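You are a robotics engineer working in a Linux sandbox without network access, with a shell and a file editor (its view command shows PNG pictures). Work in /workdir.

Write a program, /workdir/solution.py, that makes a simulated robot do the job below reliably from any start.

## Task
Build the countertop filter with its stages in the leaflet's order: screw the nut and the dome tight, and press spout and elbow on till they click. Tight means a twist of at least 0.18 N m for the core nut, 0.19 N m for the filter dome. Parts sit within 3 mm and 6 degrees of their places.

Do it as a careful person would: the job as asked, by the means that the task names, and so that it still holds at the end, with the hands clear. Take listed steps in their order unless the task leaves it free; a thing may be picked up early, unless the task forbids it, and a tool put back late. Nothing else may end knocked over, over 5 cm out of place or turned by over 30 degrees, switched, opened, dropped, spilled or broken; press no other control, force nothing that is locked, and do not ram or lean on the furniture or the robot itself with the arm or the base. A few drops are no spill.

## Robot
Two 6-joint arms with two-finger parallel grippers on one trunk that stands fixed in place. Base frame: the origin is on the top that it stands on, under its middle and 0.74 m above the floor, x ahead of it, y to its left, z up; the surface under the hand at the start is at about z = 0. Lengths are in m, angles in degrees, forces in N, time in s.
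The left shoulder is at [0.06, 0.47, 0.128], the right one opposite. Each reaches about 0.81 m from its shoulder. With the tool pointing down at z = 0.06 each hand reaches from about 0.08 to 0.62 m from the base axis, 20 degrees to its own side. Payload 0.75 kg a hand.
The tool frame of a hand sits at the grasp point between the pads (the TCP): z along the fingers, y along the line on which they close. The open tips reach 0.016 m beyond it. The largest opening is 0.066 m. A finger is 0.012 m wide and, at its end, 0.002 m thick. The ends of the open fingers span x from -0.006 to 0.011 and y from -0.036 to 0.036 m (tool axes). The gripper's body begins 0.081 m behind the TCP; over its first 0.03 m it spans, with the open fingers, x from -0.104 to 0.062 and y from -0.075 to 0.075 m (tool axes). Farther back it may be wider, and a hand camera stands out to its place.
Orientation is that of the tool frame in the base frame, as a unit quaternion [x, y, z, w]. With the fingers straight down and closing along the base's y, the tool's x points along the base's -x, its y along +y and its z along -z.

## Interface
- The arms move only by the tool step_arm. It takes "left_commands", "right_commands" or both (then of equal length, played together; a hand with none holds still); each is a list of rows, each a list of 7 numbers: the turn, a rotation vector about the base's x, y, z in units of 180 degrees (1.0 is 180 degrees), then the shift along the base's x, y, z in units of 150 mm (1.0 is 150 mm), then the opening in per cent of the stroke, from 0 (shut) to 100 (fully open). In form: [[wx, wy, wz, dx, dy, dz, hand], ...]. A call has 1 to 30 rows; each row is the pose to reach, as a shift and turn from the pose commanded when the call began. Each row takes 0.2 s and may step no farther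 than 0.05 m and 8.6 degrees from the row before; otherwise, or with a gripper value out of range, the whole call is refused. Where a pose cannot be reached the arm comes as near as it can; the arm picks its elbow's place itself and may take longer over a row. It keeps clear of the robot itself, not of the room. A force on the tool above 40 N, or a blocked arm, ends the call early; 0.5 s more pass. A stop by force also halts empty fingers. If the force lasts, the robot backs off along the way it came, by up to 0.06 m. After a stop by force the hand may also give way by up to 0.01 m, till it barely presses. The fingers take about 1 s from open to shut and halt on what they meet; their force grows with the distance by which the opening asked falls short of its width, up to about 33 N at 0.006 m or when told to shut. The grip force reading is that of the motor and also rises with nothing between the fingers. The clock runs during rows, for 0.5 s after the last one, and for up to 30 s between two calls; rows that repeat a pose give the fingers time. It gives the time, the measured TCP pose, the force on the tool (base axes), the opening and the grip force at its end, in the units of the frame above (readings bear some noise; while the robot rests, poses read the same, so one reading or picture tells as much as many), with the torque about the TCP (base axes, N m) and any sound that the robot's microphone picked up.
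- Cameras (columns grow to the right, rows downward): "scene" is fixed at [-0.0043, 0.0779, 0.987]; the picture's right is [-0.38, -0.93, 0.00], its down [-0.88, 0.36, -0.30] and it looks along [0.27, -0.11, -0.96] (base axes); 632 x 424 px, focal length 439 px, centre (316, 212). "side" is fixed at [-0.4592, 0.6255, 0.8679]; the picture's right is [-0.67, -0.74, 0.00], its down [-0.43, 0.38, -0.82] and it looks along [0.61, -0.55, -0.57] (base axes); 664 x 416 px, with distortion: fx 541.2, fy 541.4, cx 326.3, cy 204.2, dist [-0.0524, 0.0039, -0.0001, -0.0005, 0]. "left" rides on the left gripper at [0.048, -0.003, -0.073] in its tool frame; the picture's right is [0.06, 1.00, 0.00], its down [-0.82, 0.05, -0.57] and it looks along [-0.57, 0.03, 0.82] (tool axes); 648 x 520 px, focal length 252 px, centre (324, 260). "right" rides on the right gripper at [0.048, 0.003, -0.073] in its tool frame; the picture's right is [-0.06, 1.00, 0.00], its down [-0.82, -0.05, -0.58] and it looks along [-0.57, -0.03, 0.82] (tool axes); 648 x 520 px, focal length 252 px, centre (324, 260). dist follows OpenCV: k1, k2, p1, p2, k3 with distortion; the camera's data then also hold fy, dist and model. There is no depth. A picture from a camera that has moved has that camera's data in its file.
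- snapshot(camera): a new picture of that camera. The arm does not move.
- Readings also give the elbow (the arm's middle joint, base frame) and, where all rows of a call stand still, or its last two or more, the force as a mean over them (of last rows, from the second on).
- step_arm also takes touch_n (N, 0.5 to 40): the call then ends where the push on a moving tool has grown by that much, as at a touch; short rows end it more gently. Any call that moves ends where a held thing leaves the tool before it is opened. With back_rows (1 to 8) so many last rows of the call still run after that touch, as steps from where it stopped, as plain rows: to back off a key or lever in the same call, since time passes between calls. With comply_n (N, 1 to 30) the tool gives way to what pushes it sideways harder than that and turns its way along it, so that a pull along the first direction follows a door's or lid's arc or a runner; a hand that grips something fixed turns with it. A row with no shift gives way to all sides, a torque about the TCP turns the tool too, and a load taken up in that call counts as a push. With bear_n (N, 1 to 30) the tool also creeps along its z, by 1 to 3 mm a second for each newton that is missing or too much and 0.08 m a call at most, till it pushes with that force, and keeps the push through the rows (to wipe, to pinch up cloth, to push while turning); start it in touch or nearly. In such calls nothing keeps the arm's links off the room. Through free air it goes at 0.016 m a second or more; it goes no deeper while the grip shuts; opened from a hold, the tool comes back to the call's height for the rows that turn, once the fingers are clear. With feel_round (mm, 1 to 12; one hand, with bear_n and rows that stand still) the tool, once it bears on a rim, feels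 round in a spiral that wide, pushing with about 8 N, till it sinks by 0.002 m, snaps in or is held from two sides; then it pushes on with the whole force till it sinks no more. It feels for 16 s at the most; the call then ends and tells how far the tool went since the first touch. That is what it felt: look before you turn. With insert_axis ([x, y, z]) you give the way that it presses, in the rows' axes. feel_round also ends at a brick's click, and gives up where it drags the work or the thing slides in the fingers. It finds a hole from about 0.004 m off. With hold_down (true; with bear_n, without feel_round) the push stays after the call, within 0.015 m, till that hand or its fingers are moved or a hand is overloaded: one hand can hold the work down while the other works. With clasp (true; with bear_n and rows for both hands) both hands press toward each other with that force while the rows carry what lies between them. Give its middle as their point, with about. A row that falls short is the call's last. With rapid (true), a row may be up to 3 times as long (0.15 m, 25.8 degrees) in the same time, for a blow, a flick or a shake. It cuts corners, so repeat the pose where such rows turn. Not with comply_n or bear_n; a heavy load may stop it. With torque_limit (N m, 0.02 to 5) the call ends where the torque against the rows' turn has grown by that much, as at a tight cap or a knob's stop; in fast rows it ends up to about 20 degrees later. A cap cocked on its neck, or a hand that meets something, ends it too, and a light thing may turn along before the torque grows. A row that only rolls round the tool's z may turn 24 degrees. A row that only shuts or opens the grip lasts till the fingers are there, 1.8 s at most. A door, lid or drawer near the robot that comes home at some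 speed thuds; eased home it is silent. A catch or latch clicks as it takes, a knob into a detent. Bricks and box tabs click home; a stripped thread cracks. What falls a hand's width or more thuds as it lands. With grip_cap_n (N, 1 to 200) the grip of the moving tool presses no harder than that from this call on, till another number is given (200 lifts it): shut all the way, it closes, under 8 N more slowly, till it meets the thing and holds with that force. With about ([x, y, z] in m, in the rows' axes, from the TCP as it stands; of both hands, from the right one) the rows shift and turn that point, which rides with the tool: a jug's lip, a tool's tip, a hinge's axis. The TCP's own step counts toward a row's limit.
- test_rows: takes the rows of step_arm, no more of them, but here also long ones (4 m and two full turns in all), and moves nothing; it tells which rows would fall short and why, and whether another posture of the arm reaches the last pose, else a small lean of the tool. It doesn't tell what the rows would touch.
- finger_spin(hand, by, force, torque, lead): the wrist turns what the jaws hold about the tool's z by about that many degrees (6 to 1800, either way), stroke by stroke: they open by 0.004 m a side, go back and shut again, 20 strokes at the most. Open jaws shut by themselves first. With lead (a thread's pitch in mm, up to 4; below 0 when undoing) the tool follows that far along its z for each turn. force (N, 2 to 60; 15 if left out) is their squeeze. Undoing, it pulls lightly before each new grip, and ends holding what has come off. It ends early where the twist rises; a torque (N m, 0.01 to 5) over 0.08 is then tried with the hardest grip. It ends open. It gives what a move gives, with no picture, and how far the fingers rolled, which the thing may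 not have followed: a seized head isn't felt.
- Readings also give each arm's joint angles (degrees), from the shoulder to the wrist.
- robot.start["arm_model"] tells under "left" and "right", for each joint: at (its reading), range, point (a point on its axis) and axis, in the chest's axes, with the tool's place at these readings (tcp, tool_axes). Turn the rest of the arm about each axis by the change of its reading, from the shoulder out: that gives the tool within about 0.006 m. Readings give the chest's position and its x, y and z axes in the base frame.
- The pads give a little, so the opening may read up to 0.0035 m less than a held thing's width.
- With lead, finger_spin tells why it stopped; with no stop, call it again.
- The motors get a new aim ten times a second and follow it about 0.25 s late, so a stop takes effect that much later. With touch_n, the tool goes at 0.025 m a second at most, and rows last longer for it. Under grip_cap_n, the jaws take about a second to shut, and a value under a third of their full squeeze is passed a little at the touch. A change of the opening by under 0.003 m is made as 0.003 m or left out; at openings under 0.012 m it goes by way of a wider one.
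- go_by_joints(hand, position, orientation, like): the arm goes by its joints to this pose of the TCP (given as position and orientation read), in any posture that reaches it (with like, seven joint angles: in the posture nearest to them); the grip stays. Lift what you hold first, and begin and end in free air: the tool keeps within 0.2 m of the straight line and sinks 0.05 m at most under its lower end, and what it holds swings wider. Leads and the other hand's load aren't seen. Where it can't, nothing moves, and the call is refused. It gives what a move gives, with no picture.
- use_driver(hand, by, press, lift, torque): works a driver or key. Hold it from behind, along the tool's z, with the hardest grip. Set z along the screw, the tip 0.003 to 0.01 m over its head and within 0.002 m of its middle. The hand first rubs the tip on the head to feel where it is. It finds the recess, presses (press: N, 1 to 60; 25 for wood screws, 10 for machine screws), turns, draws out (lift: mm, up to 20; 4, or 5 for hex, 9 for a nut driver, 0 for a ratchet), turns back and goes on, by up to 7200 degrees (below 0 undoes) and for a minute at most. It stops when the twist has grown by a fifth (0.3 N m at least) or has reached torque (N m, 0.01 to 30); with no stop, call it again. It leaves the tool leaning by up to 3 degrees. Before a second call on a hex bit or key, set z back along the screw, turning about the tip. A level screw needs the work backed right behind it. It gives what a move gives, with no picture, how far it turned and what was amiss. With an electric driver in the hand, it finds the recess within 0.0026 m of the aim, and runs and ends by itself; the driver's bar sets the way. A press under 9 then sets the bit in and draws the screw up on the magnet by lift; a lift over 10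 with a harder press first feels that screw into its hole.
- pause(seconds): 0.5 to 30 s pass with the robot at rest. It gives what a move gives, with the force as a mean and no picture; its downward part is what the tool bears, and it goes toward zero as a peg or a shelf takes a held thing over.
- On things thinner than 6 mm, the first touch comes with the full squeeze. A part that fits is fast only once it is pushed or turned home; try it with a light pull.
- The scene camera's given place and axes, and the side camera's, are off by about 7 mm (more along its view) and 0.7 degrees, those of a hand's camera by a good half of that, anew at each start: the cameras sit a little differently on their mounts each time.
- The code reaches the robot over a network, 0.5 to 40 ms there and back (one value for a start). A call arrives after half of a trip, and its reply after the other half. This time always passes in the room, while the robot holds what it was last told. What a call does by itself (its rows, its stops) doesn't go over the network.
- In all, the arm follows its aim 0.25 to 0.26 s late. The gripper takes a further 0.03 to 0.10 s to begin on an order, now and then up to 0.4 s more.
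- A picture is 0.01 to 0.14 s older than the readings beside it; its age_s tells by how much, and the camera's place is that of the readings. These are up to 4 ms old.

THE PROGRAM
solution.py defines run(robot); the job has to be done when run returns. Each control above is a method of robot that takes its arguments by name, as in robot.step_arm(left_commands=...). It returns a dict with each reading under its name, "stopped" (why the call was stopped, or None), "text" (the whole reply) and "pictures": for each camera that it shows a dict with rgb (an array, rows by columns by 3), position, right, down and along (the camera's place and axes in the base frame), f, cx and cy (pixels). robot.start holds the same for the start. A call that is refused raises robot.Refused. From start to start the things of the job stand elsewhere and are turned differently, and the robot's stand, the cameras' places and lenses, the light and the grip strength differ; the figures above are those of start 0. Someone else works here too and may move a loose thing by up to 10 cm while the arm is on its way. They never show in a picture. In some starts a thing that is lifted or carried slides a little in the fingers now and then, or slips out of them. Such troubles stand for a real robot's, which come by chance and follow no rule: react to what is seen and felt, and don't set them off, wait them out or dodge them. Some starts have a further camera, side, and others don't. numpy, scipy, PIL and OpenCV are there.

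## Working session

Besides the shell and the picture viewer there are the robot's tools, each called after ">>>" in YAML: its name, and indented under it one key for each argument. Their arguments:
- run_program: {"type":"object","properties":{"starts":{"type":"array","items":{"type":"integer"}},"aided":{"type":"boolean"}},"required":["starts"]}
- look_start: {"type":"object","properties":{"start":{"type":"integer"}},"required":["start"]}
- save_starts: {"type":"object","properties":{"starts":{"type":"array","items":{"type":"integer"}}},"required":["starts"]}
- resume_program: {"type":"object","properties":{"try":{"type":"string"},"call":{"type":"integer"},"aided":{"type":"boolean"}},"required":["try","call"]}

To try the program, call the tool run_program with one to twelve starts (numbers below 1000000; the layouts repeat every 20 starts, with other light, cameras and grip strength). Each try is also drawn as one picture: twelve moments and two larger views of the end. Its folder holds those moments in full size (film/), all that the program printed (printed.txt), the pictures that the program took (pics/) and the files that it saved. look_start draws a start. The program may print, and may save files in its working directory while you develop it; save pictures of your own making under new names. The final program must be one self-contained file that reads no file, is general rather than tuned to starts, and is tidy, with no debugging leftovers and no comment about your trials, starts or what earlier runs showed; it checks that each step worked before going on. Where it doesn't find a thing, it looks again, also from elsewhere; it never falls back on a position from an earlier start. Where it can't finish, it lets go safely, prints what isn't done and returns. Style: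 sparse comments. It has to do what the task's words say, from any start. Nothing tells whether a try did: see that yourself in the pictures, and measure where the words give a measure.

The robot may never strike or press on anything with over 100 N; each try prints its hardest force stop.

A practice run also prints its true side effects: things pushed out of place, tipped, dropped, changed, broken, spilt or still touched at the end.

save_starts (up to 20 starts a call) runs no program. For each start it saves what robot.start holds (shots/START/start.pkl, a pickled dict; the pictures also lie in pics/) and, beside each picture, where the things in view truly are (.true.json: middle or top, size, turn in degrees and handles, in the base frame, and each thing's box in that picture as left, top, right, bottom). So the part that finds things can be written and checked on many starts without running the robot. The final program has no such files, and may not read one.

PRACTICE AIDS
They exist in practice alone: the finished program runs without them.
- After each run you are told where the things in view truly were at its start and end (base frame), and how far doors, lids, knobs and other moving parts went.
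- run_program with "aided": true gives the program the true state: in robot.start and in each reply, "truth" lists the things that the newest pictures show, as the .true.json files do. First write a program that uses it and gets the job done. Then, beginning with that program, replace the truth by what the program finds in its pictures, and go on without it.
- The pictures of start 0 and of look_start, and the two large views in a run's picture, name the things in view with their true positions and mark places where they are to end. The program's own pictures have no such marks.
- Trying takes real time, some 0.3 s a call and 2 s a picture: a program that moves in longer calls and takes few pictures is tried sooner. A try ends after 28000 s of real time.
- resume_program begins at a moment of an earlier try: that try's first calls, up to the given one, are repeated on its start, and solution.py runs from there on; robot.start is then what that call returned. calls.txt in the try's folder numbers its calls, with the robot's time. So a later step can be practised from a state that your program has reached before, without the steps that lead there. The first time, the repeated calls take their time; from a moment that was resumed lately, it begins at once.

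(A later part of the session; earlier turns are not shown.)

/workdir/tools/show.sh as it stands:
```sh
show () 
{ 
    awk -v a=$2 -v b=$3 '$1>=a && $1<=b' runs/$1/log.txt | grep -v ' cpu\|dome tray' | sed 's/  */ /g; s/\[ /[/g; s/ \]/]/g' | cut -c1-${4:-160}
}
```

>>> run_program:
  starts: [23,24,26,28,29,32,35,39]
  aided: true

```text
start 23: the program ran to its end; ended at 1182 s after 757 calls; force stops 0; side effects: none; picture: runs/035_start23/film.png
truly, at the start (base frame, m): filter base middle [0.214, 0.047, 0.082], turned -37.0 degrees; core seal middle [0.235, 0.295, 0.014], turned 90.0 degrees; sediment stage middle [0.285, 0.23, 0.014], turned 90.0 degrees; alloy stage middle [0.195, 0.36, 0.014], turned 90.0 degrees; carbon stage middle [0.355, 0.295, 0.014], turned 90.0 degrees; mineral stage middle [0.195, 0.23, 0.014], turned 90.0 degrees; stone stage middle [0.285, 0.36, 0.014], turned 90.0 degrees; pressure plate middle [0.182, -0.144, 0.016], turned 89.0 degrees; core nut middle [0.18, -0.209, 0.011], turned -91.0 degrees; filter dome middle [0.336, -0.161, 0.086], turned -91.0 degrees; spout middle [0.306, -0.271, 0.075], turned -91.0 degrees; inlet elbow middle [0.214, -0.275, 0.021], turned -91.0 degrees; stage tray middle [0.28, 0.295, 0.007], turned -90.0 degrees; red tea towel middle [0.286, 0.525, 0.022], its own corners [[0.327, 0.507, 0.001], [0.381, 0.438, 0.044], [0.226, 0.501, 0.001], [0.287, 0.642, 0.001]], 21% lying open; countertop filter leaflet middle [0.54, 0.104, 0.133], turned -89.0 degrees; dome tray middle [0.265, -0.21, 0.016], turned -91.0 degrees
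truly, at the end (base frame, m): filter base middle [0.209, 0.043, 0.082], turned -38.0 degrees; core seal middle [0.209, 0.042, 0.04], turned 71.0 degrees; sediment stage middle [0.209, 0.043, 0.052], turned -161.0 degrees; alloy stage middle [0.209, 0.042, 0.072], turned 139.0 degrees; carbon stage middle [0.21, 0.043, 0.092], turned -102.0 degrees; mineral stage middle [0.209, 0.042, 0.112], turned 169.0 degrees; stone stage middle [0.21, 0.043, 0.132], turned 81.0 degrees; pressure plate middle [0.21, 0.043, 0.146], turned 26.0 degrees; core nut middle [0.209, 0.043, 0.157], turned -127.0 degrees; filter dome middle [0.209, 0.043, 0.106], turned -41.0 degrees; spout middle [0.23, -0.031, 0.102], turned -39.0 degrees; inlet elbow middle [0.166, 0.102, 0.047], turned -40.0 degrees; red tea towel middle [0.286, 0.525, 0.022], its own corners [[0.327, 0.507, 0.001], [0.381, 0.438, 0.044], [0.226, 0.501, 0.001], [0.287, 0.642, 0.001]], 21% lying open; stage tray middle [0.279, 0.296, 0.007], turned -90.0 degrees; dome tray middle [0.266, -0.213, 0.016], turned -91.0 degrees

start 24: the program ran to its end; ended at 1136 s after 769 calls; force stops 1, the hardest at 40 N; side effects: none; picture: runs/035_start24/film.png
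truly, at the start (base frame, m): filter base middle [0.355, -0.042, 0.082], turned 96.0 degrees; core seal middle [0.298, 0.195, 0.014], turned 89.0 degrees; sediment stage middle [0.347, 0.13, 0.014], turned 89.0 degrees; alloy stage middle [0.259, 0.261, 0.014], turned 89.0 degrees; carbon stage middle [0.418, 0.194, 0.014], turned 89.0 degrees; mineral stage middle [0.257, 0.131, 0.014], turned 89.0 degrees; stone stage middle [0.349, 0.26, 0.014], turned 89.0 degrees; pressure plate middle [0.236, -0.239, 0.016], turned 83.0 degrees; core nut middle [0.228, -0.304, 0.011], turned -97.0 degrees; filter dome middle [0.388, -0.273, 0.086], turned -97.0 degrees; spout middle [0.347, -0.379, 0.075], turned -97.0 degrees; inlet elbow middle [0.255, -0.374, 0.021], turned -97.0 degrees; stage tray middle [0.343, 0.195, 0.007], turned -91.0 degrees; countertop filter leaflet middle [0.595, -0.055, 0.133], turned -90.0 degrees; dome tray middle [0.312, -0.314, 0.016], turned -97.0 degrees; red tea towel middle [0.336, 0.425, 0.022], its own corners [[0.376, 0.407, 0.001], [0.431, 0.338, 0.044], [0.276, 0.401, 0.001], [0.336, 0.542, 0.001]], 21% lying open
truly, at the end (base frame, m): filter base middle [0.355, -0.041, 0.082], turned 99.0 degrees; core seal middle [0.355, -0.041, 0.04], turned 170.0 degrees; sediment stage middle [0.355, -0.042, 0.052], turned 180.0 degrees; alloy stage middle [0.355, -0.042, 0.072], turned -162.0 degrees; carbon stage middle [0.355, -0.042, 0.092], turned -44.0 degrees; mineral stage middle [0.354, -0.041, 0.112], turned -131.0 degrees; stone stage middle [0.355, -0.041, 0.132], turned -164.0 degrees; pressure plate middle [0.355, -0.041, 0.146], turned 88.0 degrees; core nut middle [0.355, -0.041, 0.157], turned -105.0 degrees; filter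 dome middle [0.355, -0.041, 0.106], turned 4.0 degrees; spout middle [0.389, 0.028, 0.102], turned 101.0 degrees; inlet elbow middle [0.347, -0.115, 0.047], turned 99.0 degrees; red tea towel middle [0.336, 0.425, 0.022], its own corners [[0.376, 0.407, 0.001], [0.431, 0.338, 0.044], [0.276, 0.401, 0.001], [0.336, 0.542, 0.001]], 21% lying open; dome tray middle [0.312, -0.314, 0.016], turned -97.0 degrees; stage tray middle [0.343, 0.195, 0.007], turned -91.0 degrees

start 26: the program ran to its end; ended at 1391 s after 928 calls; force stops 1, the hardest at 40 N; side effects: none; picture: runs/035_start26/film.png
truly, at the start (base frame, m): filter base middle [0.306, -0.059, 0.082], turned -97.0 degrees; core seal middle [0.285, 0.195, 0.014], turned 90.0 degrees; sediment stage middle [0.335, 0.13, 0.014], turned 90.0 degrees; alloy stage middle [0.245, 0.26, 0.014], turned 90.0 degrees; carbon stage middle [0.405, 0.195, 0.014], turned 90.0 degrees; mineral stage middle [0.245, 0.13, 0.014], turned 90.0 degrees; stone stage middle [0.335, 0.26, 0.014], turned 90.0 degrees; pressure plate middle [0.23, -0.239, 0.016], turned 94.0 degrees; core nut middle [0.235, -0.304, 0.011], turned -86.0 degrees; filter dome middle [0.385, -0.243, 0.086], turned -86.0 degrees; spout middle [0.366, -0.355, 0.075], turned -86.0 degrees; inlet elbow middle [0.274, -0.367, 0.021], turned -86.0 degrees; stage tray middle [0.33, 0.195, 0.007], turned -90.0 degrees; red tea towel middle [0.336, 0.425, 0.022], its own corners [[0.376, 0.407, 0.001], [0.431, 0.338, 0.044], [0.276, 0.401, 0.001], [0.336, 0.542, 0.001]], 21% lying open; dome tray middle [0.319, -0.298, 0.016], turned -86.0 degrees; countertop filter leaflet middle [0.58, -0.047, 0.133], turned -89.0 degrees
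truly, at the end (base frame, m): filter base middle [0.3, -0.061, 0.082], turned -94.0 degrees; core seal middle [0.3, -0.061, 0.04], turned -83.0 degrees; sediment stage middle [0.3, -0.061, 0.052], turned -176.0 degrees; alloy stage middle [0.299, -0.061, 0.072], turned -47.0 degrees; carbon stage middle [0.299, -0.061, 0.092], turned -67.0 degrees; mineral stage middle [0.299, -0.061, 0.112], turned -111.0 degrees; stone stage middle [0.3, -0.061, 0.132], turned -62.0 degrees; pressure plate middle [0.299, -0.061, 0.146], turned 109.0 degrees; core nut middle [0.3, -0.061, 0.157], turned -84.0 degrees; filter dome middle [0.3, -0.061, 0.106], turned -5.0 degrees; spout middle [0.25, -0.121, 0.102], turned -92.0 degrees; inlet elbow middle [0.324, 0.008, 0.047], turned -95.0 degrees; red tea towel middle [0.336, 0.425, 0.022], its own corners [[0.376, 0.407, 0.001], [0.431, 0.338, 0.044], [0.276, 0.401, 0.001], [0.336, 0.542, 0.001]], 21% lying open; dome tray middle [0.319, -0.298, 0.016], turned -86.0 degrees; stage tray middle [0.327, 0.195, 0.007], turned -90.0 degrees

start 28: the program ran to its end; ended at 1111 s after 731 calls; force stops 0; side effects: none; picture: runs/035_start28/film.png
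truly, at the start (base frame, m): filter base middle [0.226, -0.062, 0.082], turned 5.0 degrees; core seal middle [0.285, 0.195, 0.014], turned 90.0 degrees; sediment stage middle [0.335, 0.13, 0.014], turned 90.0 degrees; alloy stage middle [0.245, 0.26, 0.014], turned 90.0 degrees; carbon stage middle [0.405, 0.195, 0.014], turned 90.0 degrees; mineral stage middle [0.245, 0.13, 0.014], turned 90.0 degrees; stone stage middle [0.335, 0.26, 0.014], turned 90.0 degrees; pressure plate middle [0.232, -0.238, 0.016], turned 87.0 degrees; core nut middle [0.229, -0.303, 0.011], turned -93.0 degrees; filter dome middle [0.386, -0.261, 0.086], turned -93.0 degrees; spout middle [0.353, -0.369, 0.075], turned -92.0 degrees; inlet elbow middle [0.261, -0.371, 0.021], turned -93.0 degrees; stage tray middle [0.33, 0.195, 0.007], turned -90.0 degrees; dome tray middle [0.314, -0.307, 0.016], turned -93.0 degrees; countertop filter leaflet middle [0.595, -0.055, 0.133], turned -90.0 degrees; red tea towel middle [0.336, 0.425, 0.022], its own corners [[0.377, 0.407, 0.001], [0.431, 0.338, 0.044], [0.276, 0.401, 0.001], [0.337, 0.542, 0.001]], 21% lying open
truly, at the end (base frame, m): filter base middle [0.223, -0.063, 0.082], turned 5.0 degrees; core seal middle [0.223, -0.062, 0.04], turned -18.0 degrees; sediment stage middle [0.223, -0.063, 0.052], turned -37.0 degrees; alloy stage middle [0.224, -0.063, 0.072], turned -57.0 degrees; carbon stage middle [0.223, -0.063, 0.092], turned -91.0 degrees; mineral stage middle [0.223, -0.063, 0.112], turned -60.0 degrees; stone stage middle [0.223, -0.063, 0.132], turned -62.0 degrees; pressure plate middle [0.223, -0.063, 0.146], turned 109.0 degrees; core nut middle [0.223, -0.063, 0.157], turned -69.0 degrees; filter dome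 middle [0.223, -0.063, 0.106], turned -1.0 degrees; spout middle [0.288, -0.103, 0.102], turned 3.0 degrees; inlet elbow middle [0.151, -0.05, 0.047], turned 9.0 degrees; red tea towel middle [0.336, 0.425, 0.022], its own corners [[0.377, 0.407, 0.001], [0.431, 0.338, 0.044], [0.276, 0.401, 0.001], [0.337, 0.542, 0.001]], 21% lying open; dome tray middle [0.313, -0.307, 0.016], turned -93.0 degrees; stage tray middle [0.331, 0.195, 0.007], turned -90.0 degrees

start 29: the program ran to its end; ended at 1132 s after 734 calls; force stops 0; side effects: none; picture: runs/035_start29/film.png
truly, at the start (base frame, m): filter base middle [0.3, -0.057, 0.082], turned 130.0 degrees; core seal middle [0.298, 0.198, 0.014], turned 91.0 degrees; sediment stage middle [0.35, 0.134, 0.014], turned 91.0 degrees; alloy stage middle [0.257, 0.262, 0.014], turned 91.0 degrees; carbon stage middle [0.418, 0.2, 0.014], turned 91.0 degrees; mineral stage middle [0.26, 0.132, 0.014], turned 91.0 degrees; stone stage middle [0.347, 0.264, 0.014], turned 91.0 degrees; pressure plate middle [0.244, -0.247, 0.016], turned 91.0 degrees; core nut middle [0.245, -0.312, 0.011], turned -89.0 degrees; filter dome middle [0.399, -0.259, 0.086], turned -89.0 degrees; spout middle [0.373, -0.37, 0.075], turned -89.0 degrees; inlet elbow middle [0.281, -0.377, 0.021], turned -89.0 degrees; stage tray middle [0.343, 0.199, 0.007], turned -89.0 degrees; dome tray middle [0.33, -0.31, 0.016], turned -89.0 degrees; countertop filter leaflet middle [0.595, -0.055, 0.133], turned -90.0 degrees; red tea towel middle [0.336, 0.425, 0.022], its own corners [[0.376, 0.407, 0.001], [0.431, 0.338, 0.044], [0.276, 0.401, 0.001], [0.336, 0.542, 0.001]], 21% lying open
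truly, at the end (base frame, m): filter base middle [0.295, -0.056, 0.082], turned 133.0 degrees; core seal middle [0.295, -0.056, 0.04], turned -179.0 degrees; sediment stage middle [0.295, -0.056, 0.052], turned -168.0 degrees; alloy stage middle [0.294, -0.056, 0.072], turned -168.0 degrees; carbon stage middle [0.295, -0.056, 0.092], turned -56.0 degrees; mineral stage middle [0.295, -0.056, 0.112], turned -146.0 degrees; stone stage middle [0.295, -0.056, 0.132], turned -174.0 degrees; pressure plate middle [0.295, -0.057, 0.146], turned 105.0 degrees; core nut middle [0.295, -0.056, 0.157], turned -81.0 degrees; filter dome middle [0.295, -0.056, 0.106], turned -10.0 degrees; spout middle [0.286, 0.02, 0.102], turned 134.0 degrees; inlet elbow middle [0.328, -0.122, 0.047], turned 132.0 degrees; red tea towel middle [0.336, 0.425, 0.022], its own corners [[0.376, 0.407, 0.001], [0.431, 0.338, 0.044], [0.276, 0.401, 0.001], [0.336, 0.542, 0.001]], 21% lying open; dome tray middle [0.33, -0.31, 0.016], turned -89.0 degrees; stage tray middle [0.343, 0.199, 0.007], turned -89.0 degrees

start 32: the program ran to its end; ended at 1135 s after 757 calls; force stops 0; side effects: none; picture: runs/035_start32/film.png
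truly, at the start (base frame, m): filter base middle [0.256, -0.006, 0.082], turned -46.0 degrees; core seal middle [0.293, 0.247, 0.014], turned 87.0 degrees; sediment stage middle [0.34, 0.179, 0.014], turned 87.0 degrees; alloy stage middle [0.257, 0.314, 0.014], turned 87.0 degrees; carbon stage middle [0.413, 0.24, 0.014], turned 87.0 degrees; mineral stage middle [0.25, 0.184, 0.014], turned 87.0 degrees; stone stage middle [0.347, 0.309, 0.014], turned 87.0 degrees; pressure plate middle [0.232, -0.198, 0.016], turned 90.0 degrees; core nut middle [0.232, -0.263, 0.011], turned -90.0 degrees; filter dome middle [0.387, -0.214, 0.086], turned -90.0 degrees; spout middle [0.358, -0.324, 0.075], turned -90.0 degrees; inlet elbow middle [0.266, -0.329, 0.021], turned -90.0 degrees; countertop filter leaflet middle [0.595, -0.005, 0.133], turned -90.0 degrees; dome tray middle [0.317, -0.264, 0.016], turned -90.0 degrees; stage tray middle [0.338, 0.244, 0.007], turned -93.0 degrees; red tea towel middle [0.336, 0.475, 0.022], its own corners [[0.376, 0.457, 0.001], [0.431, 0.388, 0.044], [0.276, 0.451, 0.001], [0.336, 0.592, 0.001]], 21% lying open
truly, at the end (base frame, m): filter base middle [0.254, -0.005, 0.082], turned -45.0 degrees; core seal middle [0.254, -0.005, 0.04], turned -23.0 degrees; sediment stage middle [0.253, -0.005, 0.052], turned -33.0 degrees; alloy stage middle [0.254, -0.005, 0.072], turned -31.0 degrees; carbon stage middle [0.254, -0.005, 0.092], turned -54.0 degrees; mineral stage middle [0.254, -0.005, 0.112], turned -34.0 degrees; stone stage middle [0.254, -0.005, 0.132], turned -83.0 degrees; pressure plate middle [0.254, -0.005, 0.146], turned 100.0 degrees; core nut middle [0.254, -0.005, 0.157], turned -82.0 degrees; filter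 dome middle [0.254, -0.005, 0.106], turned -40.0 degrees; spout middle [0.266, -0.081, 0.102], turned -45.0 degrees; inlet elbow middle [0.218, 0.06, 0.047], turned -49.0 degrees; red tea towel middle [0.336, 0.475, 0.022], its own corners [[0.376, 0.457, 0.001], [0.431, 0.388, 0.044], [0.276, 0.451, 0.001], [0.336, 0.592, 0.001]], 21% lying open; dome tray middle [0.316, -0.264, 0.016], turned -90.0 degrees; stage tray middle [0.338, 0.244, 0.007], turned -93.0 degrees

start 35: the program ran to its end; ended at 1121 s after 775 calls; force stops 0; side effects: none; picture: runs/035_start35/film.png
truly, at the start (base frame, m): filter base middle [0.291, -0.082, 0.082], turned 159.0 degrees; core seal middle [0.292, 0.173, 0.014], turned 94.0 degrees; sediment stage middle [0.347, 0.112, 0.014], turned 94.0 degrees; alloy stage middle [0.248, 0.235, 0.014], turned 94.0 degrees; carbon stage middle [0.412, 0.182, 0.014], turned 94.0 degrees; mineral stage middle [0.257, 0.106, 0.014], turned 94.0 degrees; stone stage middle [0.338, 0.242, 0.014], turned 94.0 degrees; pressure plate middle [0.215, -0.242, 0.016], turned 90.0 degrees; core nut middle [0.215, -0.307, 0.011], turned -90.0 degrees; filter dome middle [0.37, -0.257, 0.086], turned -90.0 degrees; spout middle [0.342, -0.367, 0.075], turned -90.0 degrees; inlet elbow middle [0.25, -0.373, 0.021], turned -90.0 degrees; stage tray middle [0.337, 0.176, 0.007], turned -86.0 degrees; countertop filter leaflet middle [0.595, -0.055, 0.133], turned -90.0 degrees; dome tray middle [0.3, -0.307, 0.016], turned -90.0 degrees; red tea towel middle [0.336, 0.425, 0.022], its own corners [[0.376, 0.407, 0.001], [0.431, 0.338, 0.044], [0.276, 0.401, 0.001], [0.336, 0.542, 0.001]], 21% lying open
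truly, at the end (base frame, m): filter base middle [0.29, -0.082, 0.082], turned 157.0 degrees; core seal middle [0.29, -0.083, 0.04], turned -32.0 degrees; sediment stage middle [0.291, -0.082, 0.052], turned -32.0 degrees; alloy stage middle [0.29, -0.082, 0.072], turned -38.0 degrees; carbon stage middle [0.291, -0.082, 0.092], turned -48.0 degrees; mineral stage middle [0.291, -0.082, 0.112], turned -38.0 degrees; stone stage middle [0.29, -0.082, 0.132], turned -64.0 degrees; pressure plate middle [0.29, -0.082, 0.146], turned 88.0 degrees; core nut middle [0.29, -0.082, 0.157], turned -122.0 degrees; filter dome middle [0.29, -0.082, 0.106], turned -5.0 degrees; spout middle [0.251, -0.016, 0.102], turned 158.0 degrees; inlet elbow middle [0.348, -0.128, 0.047], turned 157.0 degrees; red tea towel middle [0.336, 0.425, 0.022], its own corners [[0.376, 0.407, 0.001], [0.431, 0.338, 0.044], [0.276, 0.401, 0.001], [0.336, 0.542, 0.001]], 21% lying open; dome tray middle [0.298, -0.309, 0.016], turned -90.0 degrees; stage tray middle [0.337, 0.177, 0.007], turned -86.0 degrees

start 39: the program ran to its end; ended at 1037 s after 689 calls; force stops 0; side effects: none; picture: runs/035_start39/film.png
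truly, at the start (base frame, m): filter base middle [0.307, -0.066, 0.082], turned -154.0 degrees; core seal middle [0.285, 0.195, 0.014], turned 90.0 degrees; sediment stage middle [0.335, 0.13, 0.014], turned 90.0 degrees; alloy stage middle [0.245, 0.26, 0.014], turned 90.0 degrees; carbon stage middle [0.405, 0.195, 0.014], turned 90.0 degrees; mineral stage middle [0.245, 0.13, 0.014], turned 90.0 degrees; stone stage middle [0.335, 0.26, 0.014], turned 90.0 degrees; pressure plate middle [0.233, -0.247, 0.016], turned 89.0 degrees; core nut middle [0.232, -0.312, 0.011], turned -91.0 degrees; filter dome middle [0.388, -0.264, 0.086], turned -91.0 degrees; spout middle [0.358, -0.374, 0.075], turned -91.0 degrees; inlet elbow middle [0.266, -0.378, 0.021], turned -91.0 degrees; stage tray middle [0.33, 0.195, 0.007], turned -90.0 degrees; countertop filter leaflet middle [0.573, -0.159, 0.133], turned -92.0 degrees; dome tray middle [0.317, -0.313, 0.016], turned -91.0 degrees; red tea towel middle [0.336, 0.425, 0.022], its own corners [[0.376, 0.407, 0.001], [0.431, 0.338, 0.044], [0.276, 0.401, 0.001], [0.336, 0.542, 0.001]], 21% lying open
truly, at the end (base frame, m): filter base middle [0.311, -0.064, 0.082], turned -162.0 degrees; core seal middle [0.31, -0.064, 0.04], turned -139.0 degrees; sediment stage middle [0.311, -0.064, 0.052], turned -169.0 degrees; alloy stage middle [0.31, -0.064, 0.072], turned -178.0 degrees; carbon stage middle [0.31, -0.064, 0.092], turned -67.0 degrees; mineral stage middle [0.311, -0.064, 0.112], turned -158.0 degrees; stone stage middle [0.311, -0.064, 0.132], turned -180.0 degrees; pressure plate middle [0.311, -0.064, 0.146], turned 80.0 degrees; core nut middle [0.311, -0.064, 0.157], turned -104.0 degrees; filter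 dome middle [0.311, -0.064, 0.106], turned -19.0 degrees; spout middle [0.237, -0.04, 0.102], turned -161.0 degrees; inlet elbow middle [0.384, -0.061, 0.047], turned -160.0 degrees; red tea towel middle [0.336, 0.425, 0.022], its own corners [[0.376, 0.407, 0.001], [0.431, 0.338, 0.044], [0.276, 0.401, 0.001], [0.336, 0.542, 0.001]], 21% lying open; dome tray middle [0.317, -0.313, 0.016], turned -91.0 degrees; stage tray middle [0.33, 0.195, 0.007], turned -90.0 degrees
```

```bash
cd /workdir; for d in runs/035_*; do echo "== $d"; cat $d/printed.txt | head -5; grep -n 'TROUBLE\|missed\|   press \|>> \|askew\|seek\|wide' $d/log.txt | sed 's/  */ /g' | cut -c1-170 | grep -v 'the torque\|heard: snap' | head -40; done
```

```text
== runs/035_start23
95: 61 100.3 press 43.08 lean 0.5
114: 77 127.9 (wide search, near had 0.09)
430:369 581.6 missed [-1.17 0.79] next [0. 0.]
653:665 1004.3 askew 3.11
708:721 1104.4 missed [-2.6 1.01] next [0. 0.]
729:739 1132.1 askew 2.30
== runs/035_start24
75: 46 82.9 missed [-0.53 -0.29] next [0.5 0. ]
94: 64 102.3 press 129.21 lean 7.0
105: 78 119.3 press 124.06 lean -12.1
115: 89 133.5 press 120.34 lean 9.3
136:115 166.3 >> step_arm ['stopped in row 3 (left hand): the force on the tool passed its limit at 40 N (the readings are from after the stop); the commanded pose is now
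443:402 579.0 missed [ 0.97 -0.87] next [0. 0.]
453:413 592.2 missed [ 0.48 -0.49] next [-0.5 0.5]
665:679 984.5 missed [-1.16 0.44] next [0.5 0. ]
693:706 1018.0 askew 2.74
763:768 1127.5 askew 1.05
== runs/035_start26
80: 58 101.4 press 141.94 lean 16.2
91: 70 116.9 press 138.41 lean -12.0
103: 87 138.8 press 133.90 lean 14.2
115:102 157.7 press 129.49 lean -11.8
128:116 178.1 press 124.75 lean 14.6
140:132 197.4 press 120.77 lean -12.6
154:151 221.1 TROUBLE the core seal does not go down
173:159 245.0 press 114.82 lean 13.7
184:173 262.1 press 111.99 lean -12.7
196:189 283.2 press 106.21 lean 15.4
207:203 302.6 press 105.76 lean 15.1
229:230 336.4 press 45.84 lean -13.6
242:249 361.7 (wide search, near had 0.66)
244:249 361.7 press 41.87 lean 15.5
255:265 382.2 >> step_arm ['stopped in row 4 (left hand): the force on the tool passed its limit at 40 N (the readings are from after the stop); the commanded pose is now
401:396 573.3 >> step_arm ['stopped in row 5 (left hand): the held thing left the tool; the commanded pose is now the measured one']
402:396 573.3 TROUBLE the left arm did not get there: stopped in row 5 (left hand): the held thing left the tool; the commanded pose is now the measured one
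813:830 1228.0 askew 1.84
862:867 1295.4 missed [ 0.3 -2.23] next [0. 0.]
872:876 1308.1 missed [-1.6 0.08] next [0. 0.]
892:892 1328.2 askew 4.09
913:910 1361.2 askew 1.99
== runs/035_start28
95: 67 108.9 press 46.83 lean -0.1
206:165 253.7 >> step_arm ['stopped in row 6 (left hand): the held thing left the tool; the commanded pose is now the measured one']
207:165 253.7 TROUBLE the left arm did not get there: stopped in row 6 (left hand): the held thing left the tool; the commanded pose is now the measured one
641:634 946.1 askew 44.01
662:653 983.9 askew 10.57
711:691 1052.1 missed [0.43 0.58] next [ 0. -0.5]
731:712 1072.4 askew 1.94
== runs/035_start29
87: 60 98.3 press 133.68 lean -0.1
98: 72 113.5 press 120.56 lean 0.1
109: 84 129.8 press 117.19 lean 14.1
580:543 803.5 missed [-2.14 0.9 ] next [0. 0.]
683:669 1010.7 askew 4.05
734:708 1091.7 missed [1.53 0.26] next [0. 0.]
760:733 1124.6 askew 0.64
== runs/035_start32
100: 77 120.2 press 45.63 lean 0.2
110: 92 137.4 press 44.42 lean 1.6
652:667 977.7 askew 0.13
716:722 1068.6 askew 3.99
737:740 1105.1 askew 2.87
== runs/035_start35
85: 66 100.7 missed [ 0.04 -0.75] next [0. 0.5]
105: 87 123.8 press 133.27 lean 0.2
126:113 156.5 press 63.88 lean -11.5
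138:129 175.8 press 59.20 lean 14.3
433:395 574.0 TROUBLE the fingers are held up above the core nut
610:578 837.8 missed [ 0.81 -0.28] next [-0.5 0. ]
705:700 1002.0 askew 3.73
774:761 1092.8 askew 0.11
== runs/035_start39
88: 66 111.9 press 44.10 lean -0.8
368:315 489.1 missed [-0.17 1.72] next [0. 0.]
413:354 539.2 missed [ 0.98 -0.81] next [0. 0.]
638:626 929.7 askew 1.27
699:673 1006.9 askew 1.70
```

View /workdir/runs/035_start26/film.png

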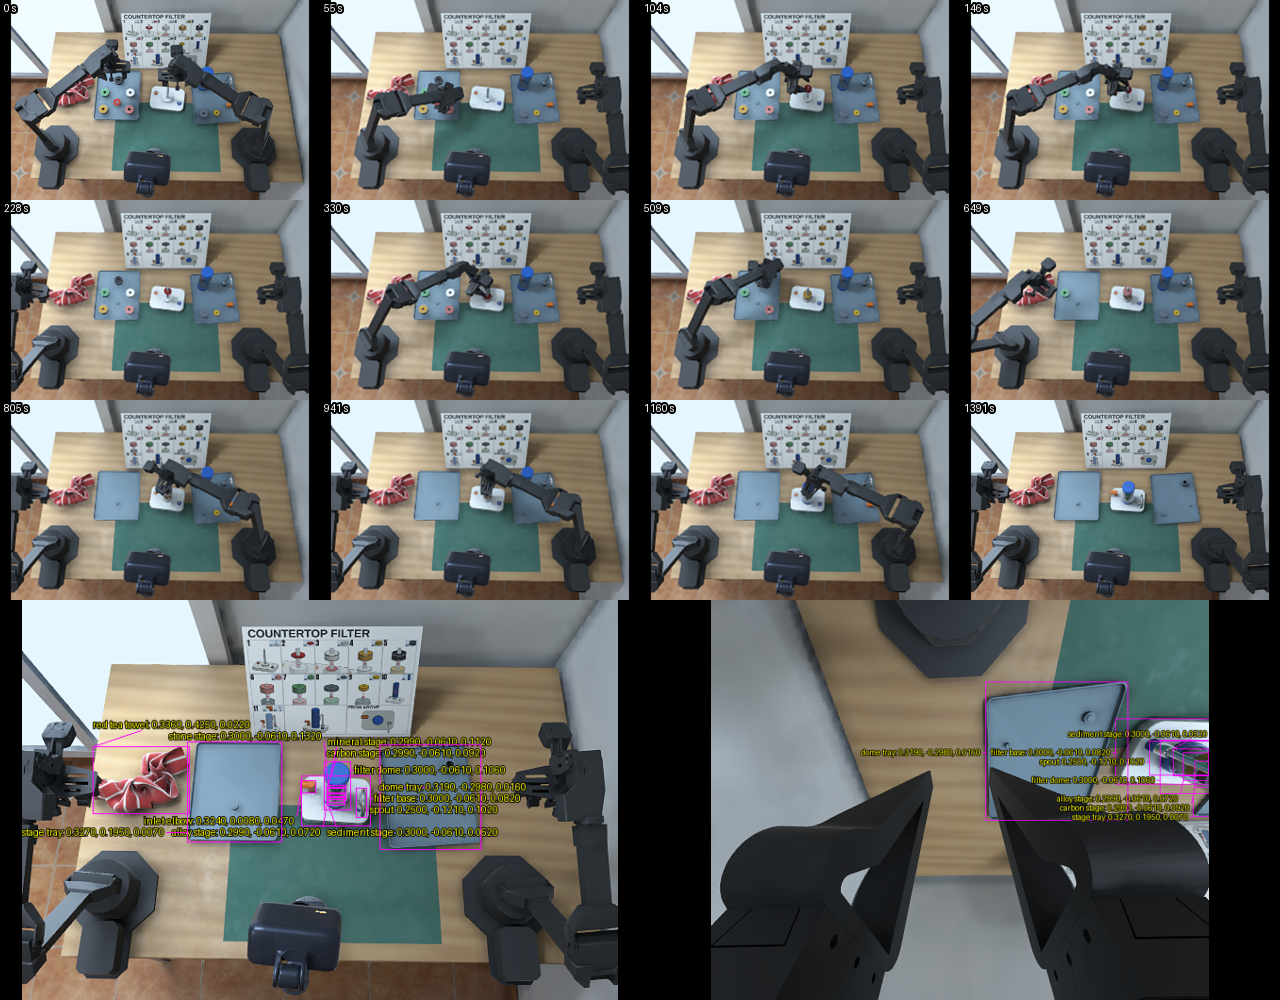

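```bash
cd /workdir; . tools/show.sh; show 035_start26 36 135 150 | grep -v ' base q\|settle'
```

```text
 37 78.2 held q 0.90 n 77 c 0.50 [-0.12 0. 0.24] tilt [-0.13 0.04] yaw 0.0 turned [-0.04 -0.13 0.03]
 37 78.2 misplaced [0.82 169.38 0.47]
 37 78.2 ===== core seal above
 44 84.9 held q 0.79 n 77 c 0.37 [-0.04 -0.03 0.05] tilt [0.02 -0.02] yaw -0.0 turned [0.02 0.02 -0.01]
 44 84.9 misplaced [0.98 155.6 0.15]
 44 84.9 lower 10.59 push 1.0 [-0.76 0.65] [0.03 -0.15 0.07] [6.5 -10.5 0.1] 35.80
 45 86.9 lower 7.84 push -0.7 [0.11 -0.01] [0.46 0.28 -0.11] [8.1 -11.9 0.8] 35.80
 46 88.2 lower 3.81 push -0.0 [1.71 -0.32] [-0.11 -0.22 0.26] [-5.8 9.1 -2.7] 35.80
 47 89.6 lower 2.00 push 0.9 [0.6 0.59] [-0.12 -0.1 0.11] [-0.4 1.9 4.7] 35.80
 48 90.7 lower 1.70 push 1.1 [0.4 0.71] [0.14 -0.07 0.01] [4.3 -2.1 8.9] 35.80
 49 91.6 lower 1.70 push 0.7 [0.39 0.73] [0.41 0. 0.06] [4. -2.3 10.] 35.80
 50 92.5 lower 1.58 push 4.4 [0.38 0.64] [0.57 0.08 -0.15] [0.3 1.2 10.9] 35.80
 50 92.5 lower 12.58 push 4.4 [0.38 0.64] [0.57 0.08 -0.15] [0.3 1.2 10.9] 35.80
 51 93.8 lower 12.37 push 7.1 [0.38 0.63] [0.62 0.32 0.03] [0.6 2.8 13.6] 35.80
 52 94.8 lower 10.38 push 10.8 [0.18 0.53] [0.27 0.17 0.] [-2.7 6.1 13.8] 35.80
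 53 96.1 lower 7.57 push 12.3 [0.36 1.75] [0.44 0.3 -0.06] [2.3 -0.5 19.6] 34.90
 54 97.4 lower 5.72 push 14.1 [0.24 1.71] [0.94 -0.01 -0.31] [1.6 -1.9 24.1] 34.60
 58 101.4 seated q 0.89 n 79 c 0.43 [311.55 -61.28 142.26] tilt [-4.17 -15.75] yaw -95.7 off [0.23 -2.03 103.94] [15.97 -4.23 0.]
 58 101.4 press 141.94 lean 16.2
 61 105.4 lower 118.56 push -0.0 [-1.41 0.19] [-0.21 0.05 0.13] [-5.4 6.5 -1.2] 22.40
 62 106.7 lower 109.66 push 1.5 [3.61 4.84] [0.83 0.09 0.05] [4.7 -7. 4.7] 22.40
 63 108.0 lower 109.11 push 5.4 [2.8 5.09] [1.56 0.03 0.06] [3.3 -10.2 10.8] 22.40
 64 109.5 lower 109.52 push 10.1 [3.43 2.15] [0.39 -0.22 0.27] [-4.5 3.1 9.3] 22.40
 65 110.8 lower 105.44 push 12.9 [2.43 0.76] [-0.22 -0.45 0.19] [0. -3.7 16.5] 22.70
 66 112.2 lower 104.97 push 18.3 [2.21 0.52] [0.68 -0.38 0.14] [1.3 -2.3 27.1] 23.40
 67 113.3 lower 104.70 push 22.6 [2.42 0.5] [0.18 -0.74 0.19] [-6.4 8.3 20.4] 22.70
 70 116.9 seated q 0.83 n 75 c 0.51 [311.69 -60.18 138.9] tilt [2.26 11.84] yaw -96.0 off [0.2 -1.44 100.41] [-11.92 2.28 -0.]
 70 116.9 press 138.41 lean -12.0
 77 124.8 lower 114.47 push -1.5 [1.64 0.43] [-0.29 0. 0.23] [-3.6 6. -1.4] 22.40
 78 126.1 lower 106.32 push 1.8 [-0.69 0.34] [0.44 0.06 0.09] [-0.2 -1.6 4.4] 22.40
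 79 127.4 lower 105.43 push 5.1 [-0.91 0.48] [0.92 -0.12 -0.3] [-0.3 3.5 12.7] 22.70
 80 128.4 lower 104.52 push 9.3 [-0.81 1.05] [0.32 -0.14 -0.28] [-2.3 7. 11.] 22.70
 81 129.7 lower 99.04 push 12.2 [7.14 8.22] [1.24 0.11 0.72] [1.9 -7.5 16.9] 22.40
 82 131.3 lower 97.47 push 16.8 [6.82 9.07] [2. 0.06 0.53] [1.2 -5.5 20.] 23.00
 83 133.2 lower 98.33 push 21.8 [8.64 6.51] [0.86 -0.06 0.61] [-3.4 -2. 13.3] 23.00
 84 135.1 lower 98.23 push 24.5 [8.54 6.51] [0.86 -0.06 0.61] [-0.1 -5.5 18.6] 22.70
 87 138.8 seated q 0.83 n 78 c 0.41 [311.21 -60.27 134.33] tilt [2.7 -14.8] yaw -96.6 off [-0.13 -1.54 95.9] [14.97 2.73 0.]
 87 138.8 press 133.90 lean 14.2
 92 145.0 lower 110.38 push 0.2 [-0.93 -0.71] [-0.03 -0.06 -0.12] [6.4 -8.8 -0.9] 22.40
 93 146.3 lower 103.81 push 2.5 [1.63 1.83] [0.61 0.04 0.07] [-1.3 3.1 3.8] 22.40
 94 147.7 lower 101.35 push 6.9 [3.2 4.37] [1.47 -0.02 0.14] [1.7 -5.1 10.4] 22.40
 95 149.2 lower 101.40 push 11.6 [3.53 3.92] [0.48 -0.59 0.47] [0.2 -1.1 11.1] 22.40
 96 150.5 lower 99.35 push 15.3 [3.52 1.13] [0.03 -0.4 0.14] [2.6 -5.7 12.4] 22.40
 97 151.8 lower 96.32 push 19.5 [2.31 1.4] [0.66 -0.51 0.25] [-0.3 2.4 27.2] 23.00
 98 152.9 lower 95.93 push 23.9 [2.3 1.3] [0.46 -0.73 0.07] [-7.2 12.1 20.7] 23.00
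 99 154.1 lower 95.41 push 26.3 [2.3 1.2] [0.38 -0.64 0.04] [-6.8 10.3 24.] 22.70
102 157.7 seated q 0.80 n 75 c 0.46 [311.55 -60.11 129.7] tilt [2. 11.62] yaw -96.0 off [0.24 -1.03 91.49] [-11.7 2.02 0.01]
102 157.7 press 129.49 lean -11.8
105 162.0 lower 104.85 push 0.3 [-1.38 0.39] [-0.1 0.23 -0.06] [-6.2 10.4 -2.4] 22.40
106 163.4 lower 97.22 push 2.0 [-1.63 0.48] [0.29 -0.23 -0.53] [2.4 -1.8 8.4] 22.70
107 164.7 lower 96.05 push 5.0 [-1.54 1.23] [1.32 0.04 -0.22] [1.2 2. 11.4] 22.70
108 165.8 lower 95.73 push 9.5 [-1.43 1.39] [0.78 0.22 0.15] [-1.8 4.8 10.3] 22.70
109 167.0 lower 91.94 push 12.4 [3.25 3.35] [0.33 -0.1 0.36] [-1.6 1.5 13.3] 22.70
110 168.3 lower 88.67 push 16.3 [6.91 8.68] [1.8 0.31 0.95] [4.2 -9.6 20.7] 22.70
111 170.2 lower 89.16 push 21.1 [8.43 6.04] [0.92 0.06 0.98] [-3.2 -0.1 12.] 23.00
112 172.1 lower 89.07 push 25.6 [8.33 6.05] [0.96 -0.05 0.92] [2.1 -7.4 19.] 22.70
113 174.1 lower 88.86 push 28.6 [8.32 6.04] [0.89 0.04 0.89] [-0.3 -5.5 22.1] 23.00
116 178.1 seated q 0.85 n 78 c 0.41 [311.22 -59.98 124.98] tilt [2.52 -15.27] yaw -96.6 off [-0.1 -1.24 86.75] [15.46 2.55 0.]
116 178.1 press 124.75 lean 14.6
122 184.8 lower 101.50 push -0.2 [1.3 -0.08] [-0.11 -0.13 -0.12] [6.9 -10.8 0.2] 22.40
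123 186.1 lower 94.90 push 2.5 [0.46 1.1] [0.65 0.33 -0.06] [0.4 -1.7 4.3] 22.40
124 187.6 lower 92.72 push 7.1 [-0.07 2.66] [1.43 0.2 -0.47] [1.5 -3.2 10.] 22.40
125 188.7 lower 89.85 push 10.5 [0.64 1.24] [0.41 -0.35 -0.6] [-3.2 4.2 8.7] 22.40
126 190.0 lower 87.85 push 15.1 [0.14 1.29] [1.04 -0.5 -0.13] [2.2 -1.4 21.] 23.00
127 191.1 lower 87.50 push 19.6 [0.33 1.28] [0.86 -0.41 -0.42] [-3.5 6.3 18.3] 22.70
128 192.3 lower 87.29 push 24.1 [0.43 1.27] [0.67 -0.42 -0.5] [-3.2 6.2 22.7] 22.40
129 193.4 lower 86.99 push 28.6 [0.53 1.47] [0.65 -0.4 -0.43] [-2.6 4.2 27.2] 22.40
132 197.4 seated q 0.76 n 74 c 0.47 [311.6 -59.84 120.84] tilt [1.74 12.48] yaw -96.1 off [-0.03 -1. 82.77] [-12.58 1.76 0.01]
132 197.4 press 120.77 lean -12.6
```

```bash
cd /workdir; . tools/show.sh; show 035_start26 203 272 170 | grep -v ' base q\|settle'; echo; show 035_start24 89 120 170| grep -v ' base q\|settle'
```

```text
203 302.6 seated q 0.81 n 78 c 0.41 [311.13 -59.53 105.93] tilt [-8.27 -12.6] yaw -95.3 off [-0.38 -1.14 67.76] [12.75 -8.37 -0.]
203 302.6 press 105.76 lean 15.1
210 310.3 lower 79.23 push -0.4 [0.4 -1.13] [-0.24 -0.18 0.01] [1.8 -3.7 -3.] 22.10
211 311.6 lower 74.72 push 3.7 [-0.92 2.27] [1.07 0.14 -0.47] [1. -1.6 6.] 22.10
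212 312.8 lower 73.79 push 8.0 [2.95 2.99] [0.26 -0.59 0.07] [-8.1 7.9 6.1] 22.10
213 314.1 lower 71.25 push 12.6 [1.15 4.9] [1.7 0.04 -0.42] [5.1 -6.7 17.1] 22.10
214 315.4 lower 68.53 push 15.9 [2.03 3.27] [0.68 -0.67 -0.06] [-4.4 3.8 13.2] 22.10
215 316.7 lower 63.83 push 19.4 [1.62 3.64] [0.91 -0.49 -0.34] [2.8 -5.6 23.] 21.80
216 318.1 lower 61.44 push 23.2 [1.51 3.18] [0.9 -0.71 -0.71] [-3.6 2.4 21.4] 22.70
217 319.4 lower 55.57 push 24.6 [1.49 3.59] [0.78 -0.52 -0.05] [0.1 -4.2 25.6] 22.10
218 320.7 lower 48.59 push 24.6 [1.56 3.27] [0.89 -0.48 -0.1] [3.7 -7.8 27.] 22.40
219 322.0 lower 41.61 push 24.7 [1.34 3.12] [0.73 -0.41 -0.05] [2.5 -5.6 26.5] 22.10
220 323.3 lower 36.22 push 25.5 [1.51 2.79] [0.95 -0.35 -0.19] [3.3 -7.2 27.2] 22.40
221 324.7 lower 31.54 push 26.3 [1.49 2.73] [0.73 -0.47 -0.23] [0. -1.7 26.7] 22.40
222 326.0 lower 26.94 push 26.7 [1.18 2.77] [0.65 -0.39 -0.35] [2. -3.7 28.3] 22.10
223 327.3 lower 23.45 push 27.5 [1.36 2.71] [0.79 -0.33 -0.3] [2.2 -4.6 29.1] 22.10
224 328.6 lower 19.59 push 27.6 [1.64 2.56] [0.88 -0.58 -0.42] [-0.2 -2.6 28.1] 22.40
225 330.0 lower 17.03 push 28.4 [1.52 2.05] [0.56 -0.82 -0.12] [-0.8 -0.9 29.7] 22.40
226 331.3 lower 13.20 push 27.9 [1.52 2.11] [0.57 -0.62 -0.58] [3.6 -7.2 31.6] 22.10
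227 332.6 lower 12.51 push 29.7 [1.41 2.02] [0.85 -0.43 -0.31] [0.8 -2.3 31.9] 22.10
230 336.4 seated q 0.72 n 74 c 0.53 [311.47 -59.27 46.25] tilt [7.38 11.38] yaw -95.6 off [-0.27 -0.88 7.84] [-11.49 7.45 0.01]
230 336.4 press 45.84 lean -13.6
237 344.4 lower 26.83 push -0.1 [-0.98 -0.21] [0.43 0.08 -0.23] [-1.9 2.1 -4.2] 22.10
238 345.7 lower 17.04 push 1.1 [0.08 0.47] [0.22 0.08 -0.43] [0.9 -1.5 3.6] 22.10
239 347.0 lower 13.42 push 4.2 [0.05 1.2] [0.67 -0.19 -0.01] [-7. 11.7 8.8] 22.10
240 348.1 lower 13.34 push 8.9 [-0.05 1.39] [0.51 -0.43 -0.07] [-5.4 8.4 10.6] 22.10
241 349.3 lower 8.76 push 11.3 [7.72 3.11] [-0.26 -0.61 1.05] [3.5 -7.8 9.1] 22.10
242 350.8 lower 6.49 push 14.5 [7.39 6.76] [1.02 -0.53 0.88] [-0.2 -5.1 17.8] 22.40
243 352.7 lower 6.66 push 19.2 [7.9 4.89] [0.74 -0.48 0.53] [1.6 -6.5 14.6] 22.40
244 354.4 lower 6.59 push 23.6 [7.7 4.87] [0.64 -0.6 0.86] [-4. 0.3 18.] 22.40
245 356.1 lower 6.38 push 28.1 [7.8 5.27] [0.61 -0.62 0.76] [-2.9 -1.5 22.4] 22.70
246 357.9 lower 6.37 push 30.6 [7.7 6.18] [0.78 -0.57 0.55] [3.5 -10.4 25.8] 22.70
249 361.7 (wide search, near had 0.66)
249 361.7 seated q 0.81 n 78 c 0.44 [311.39 -59.38 42.5] tilt [-8.99 -12.62] yaw -95.2 off [-0.57 -1.04 3.87] [12.78 -9.1 -0.]
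249 361.7 press 41.87 lean 15.5
256 369.8 lower 17.99 push -0.7 [-1.29 -1.5] [-0.09 -0.21 -0.28] [0.4 -0.8 -3.8] 22.10
257 371.1 lower 9.42 push 1.7 [3.46 5.02] [0.73 -0.12 0.22] [1.5 -2.8 5.8] 22.10
258 372.4 lower 9.00 push 4.6 [2.65 5.56] [1.22 0.04 -0.15] [1.9 -6.7 11.7] 22.10
259 373.9 lower 8.88 push 9.6 [4.03 4.56] [0.89 -0.66 -0.15] [0.2 -5.6 15.1] 22.40
260 375.5 lower 4.42 push 12.5 [4.92 2.08] [0.16 -0.99 0.03] [0.2 -3.5 20.] 22.10
261 377.0 lower 4.22 push 14.6 [4.92 2.08] [0.2 -0.97 0.13] [-5.5 4.8 22.3] 22.10
262 378.3 lower 4.10 push 19.5 [4.82 2.08] [0.26 -0.78 0.22] [3.3 -4.3 28.5] 22.10
263 379.6 lower 4.02 push 24.2 [4.81 1.98] [0.31 -0.87 0.24] [-7.3 7.7 31.4] 22.10
264 381.0 lower 3.92 push 28.9 [4.81 2.08] [0.31 -0.87 0.24] [-7.2 6.4 36.] 22.10
265 382.2 >> step_arm ['stopped in row 4 (left hand): the force on the tool passed its limit at 40 N (the readings are from after the stop); the commanded pose is now the
268 384.8 seated q 0.71 n 75 c 0.47 [312.03 -59.02 37.96] tilt [-0.37 -0.8] yaw -96.2 off [0.11 -0.33 -0.67] [0.8 -0.37 -0.]
268 384.8 ===== sediment stage
268 384.8 travel left [303.07 174.47 193.31] margin 6.8 [31.76 152.19] 14
270 389.2 spot sediment stage q 0.84 n 125 c 0.70 [341.36 130.18 6.08] tilt [0.01 0.18] yaw -0.0
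270 389.2 spot carbon stage q 0.67 n 125 c 0.56 [412.1 194.25 2.34] tilt [0.06 -0.02] yaw -0.0
270 389.2 spot mineral stage q 0.72 n 122 c 0.69 [251.94 129.58 7.76] tilt [-0.11 0.04] yaw 0.0
270 389.2 spot stone stage q 0.74 n 81 c 0.63 [339.99 258.92 7.14] tilt [-0.24 -0.11] yaw -0.0
270 389.2 plan sediment stage [0 18] 0.00 2.24
270 389.2 travel left [344.47 130.18 51.78] margin 4.0 [154.6 13.6] 23
272 395.8 sediment stage q 0.71 n 123 c 0.41 [342.73 131.35 5.44] tilt [-0.18 -0.45] yaw -0.0 moved [1.37 1.17 -0.64]

 89 133.5 seated q 0.77 n 74 c 0.50 [355.58 -32.94 119.84] tilt [7.51 -9.16] yaw 96.0 off [-0.16 0.78 82.34] [9.23 7.57 -0.]
 89 133.5 press 120.34 lean 9.3
 96 141.3 lower 96.75 push -0.5 [2.52 -0.24] [0.29 -0.24 0.31] [6.9 -9.1 -0.4] 21.80
 97 142.8 lower 89.01 push 2.0 [-0.36 0.75] [0.54 0.37 -0.23] [-2.4 2. 3.6] 21.80
 98 144.3 lower 86.46 push 4.3 [2. 4.23] [1.42 0.48 0.04] [-2.8 3.1 8.3] 21.80
 99 145.6 lower 86.28 push 8.8 [2.17 4.11] [0.35 -0.02 0.16] [-3.5 3. 10.8] 21.80
100 146.9 lower 84.02 push 12.5 [3.05 2.92] [0.18 -0.14 0.28] [5.4 -10.8 10.7] 21.80
101 148.2 lower 76.97 push 14.6 [3.02 3.05] [0.47 -0.27 0.1] [-1.3 -0.6 20.6] 21.80
102 149.5 lower 71.18 push 17.4 [2.81 2.9] [0.74 -0.18 0.55] [0.1 -1.2 22.3] 21.80
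103 150.8 lower 62.82 push 18.9 [3.19 3.12] [0.77 -0.41 0.32] [-0.1 0. 25.7] 21.80
104 152.1 lower 54.74 push 20.7 [3.09 2.64] [0.59 -0.38 0.35] [-0.1 -2.1 25.8] 21.80
105 153.4 lower 44.60 push 20.6 [3.04 1.86] [-0.01 -0.53 0.62] [0.3 -1.6 25.1] 21.80
106 154.7 lower 38.76 push 22.5 [3.02 1.8] [0.25 -0.94 0.12] [-2.1 4. 28.] 21.80
107 156.0 lower 32.70 push 23.4 [2.84 1.33] [0.2 -0.69 0.52] [-3.5 5.8 28.1] 21.50
108 157.4 lower 27.55 push 24.3 [2.88 1.21] [0. -0.57 0.36] [-2.7 1.6 29.9] 21.50
109 158.7 lower 23.89 push 25.4 [2.92 1.23] [0.09 -0.64 0.36] [-4.8 6.7 30.6] 21.50
110 160.0 lower 19.03 push 25.4 [2.86 0.95] [0.02 -0.71 0.37] [-3.5 2.7 31.6] 21.50
111 161.3 lower 15.56 push 26.0 [2.69 0.98] [0.21 -0.73 0.27] [-2.3 1.7 32.2] 21.50
112 162.6 lower 13.06 push 26.8 [2.85 0.79] [0.21 -0.73 0.25] [-3.5 3.5 33.] 21.50
113 163.9 lower 11.24 push 26.7 [2.73 0.88] [0.13 -0.65 0.21] [-3. 3.8 32.5] 21.50
114 165.2 lower 9.05 push 26.6 [2.7 0.69] [0.14 -0.65 0.2] [-3. 3.4 31.6] 21.50
115 166.3 >> step_arm ['stopped in row 3 (left hand): the force on the tool passed its limit at 40 N (the readings are from after the stop); the commanded pose is now the
118 168.7 seated q 0.70 n 71 c 0.52 [355.41 -33.1 38.27] tilt [0.08 -0.01] yaw 96.6 off [0.19 0.81 0.47] [0.01 0.08 0.]
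118 168.7 ===== sediment stage
118 168.7 travel left [305.04 180.46 198.96] margin 6.4 [31.39 157.15] 10
120 172.3 spot sediment stage q 0.90 n 125 c 0.72 [346.27 137.67 6.57] tilt [-0.14 0.11] yaw 0.0
120 172.3 spot carbon stage q 0.97 n 125 c 0.35 [421.39 199.17 0.55] tilt [0.25 -0.01] yaw -0.0
120 172.3 spot mineral stage q 0.72 n 119 c 0.61 [257.33 139.4 5.45] tilt [-0.05 0.33] yaw 0.0
120 172.3 spot stone stage q 0.83 n 93 c 0.49 [350.55 266.45 6.32] tilt [-0.17 -0.17] yaw -0.0
120 172.3 plan sediment stage [0 19] 0.00 2.14
120 172.3 travel left [349.34 138.21 52.27] margin 4.0 [159.59 13.6] 21
```

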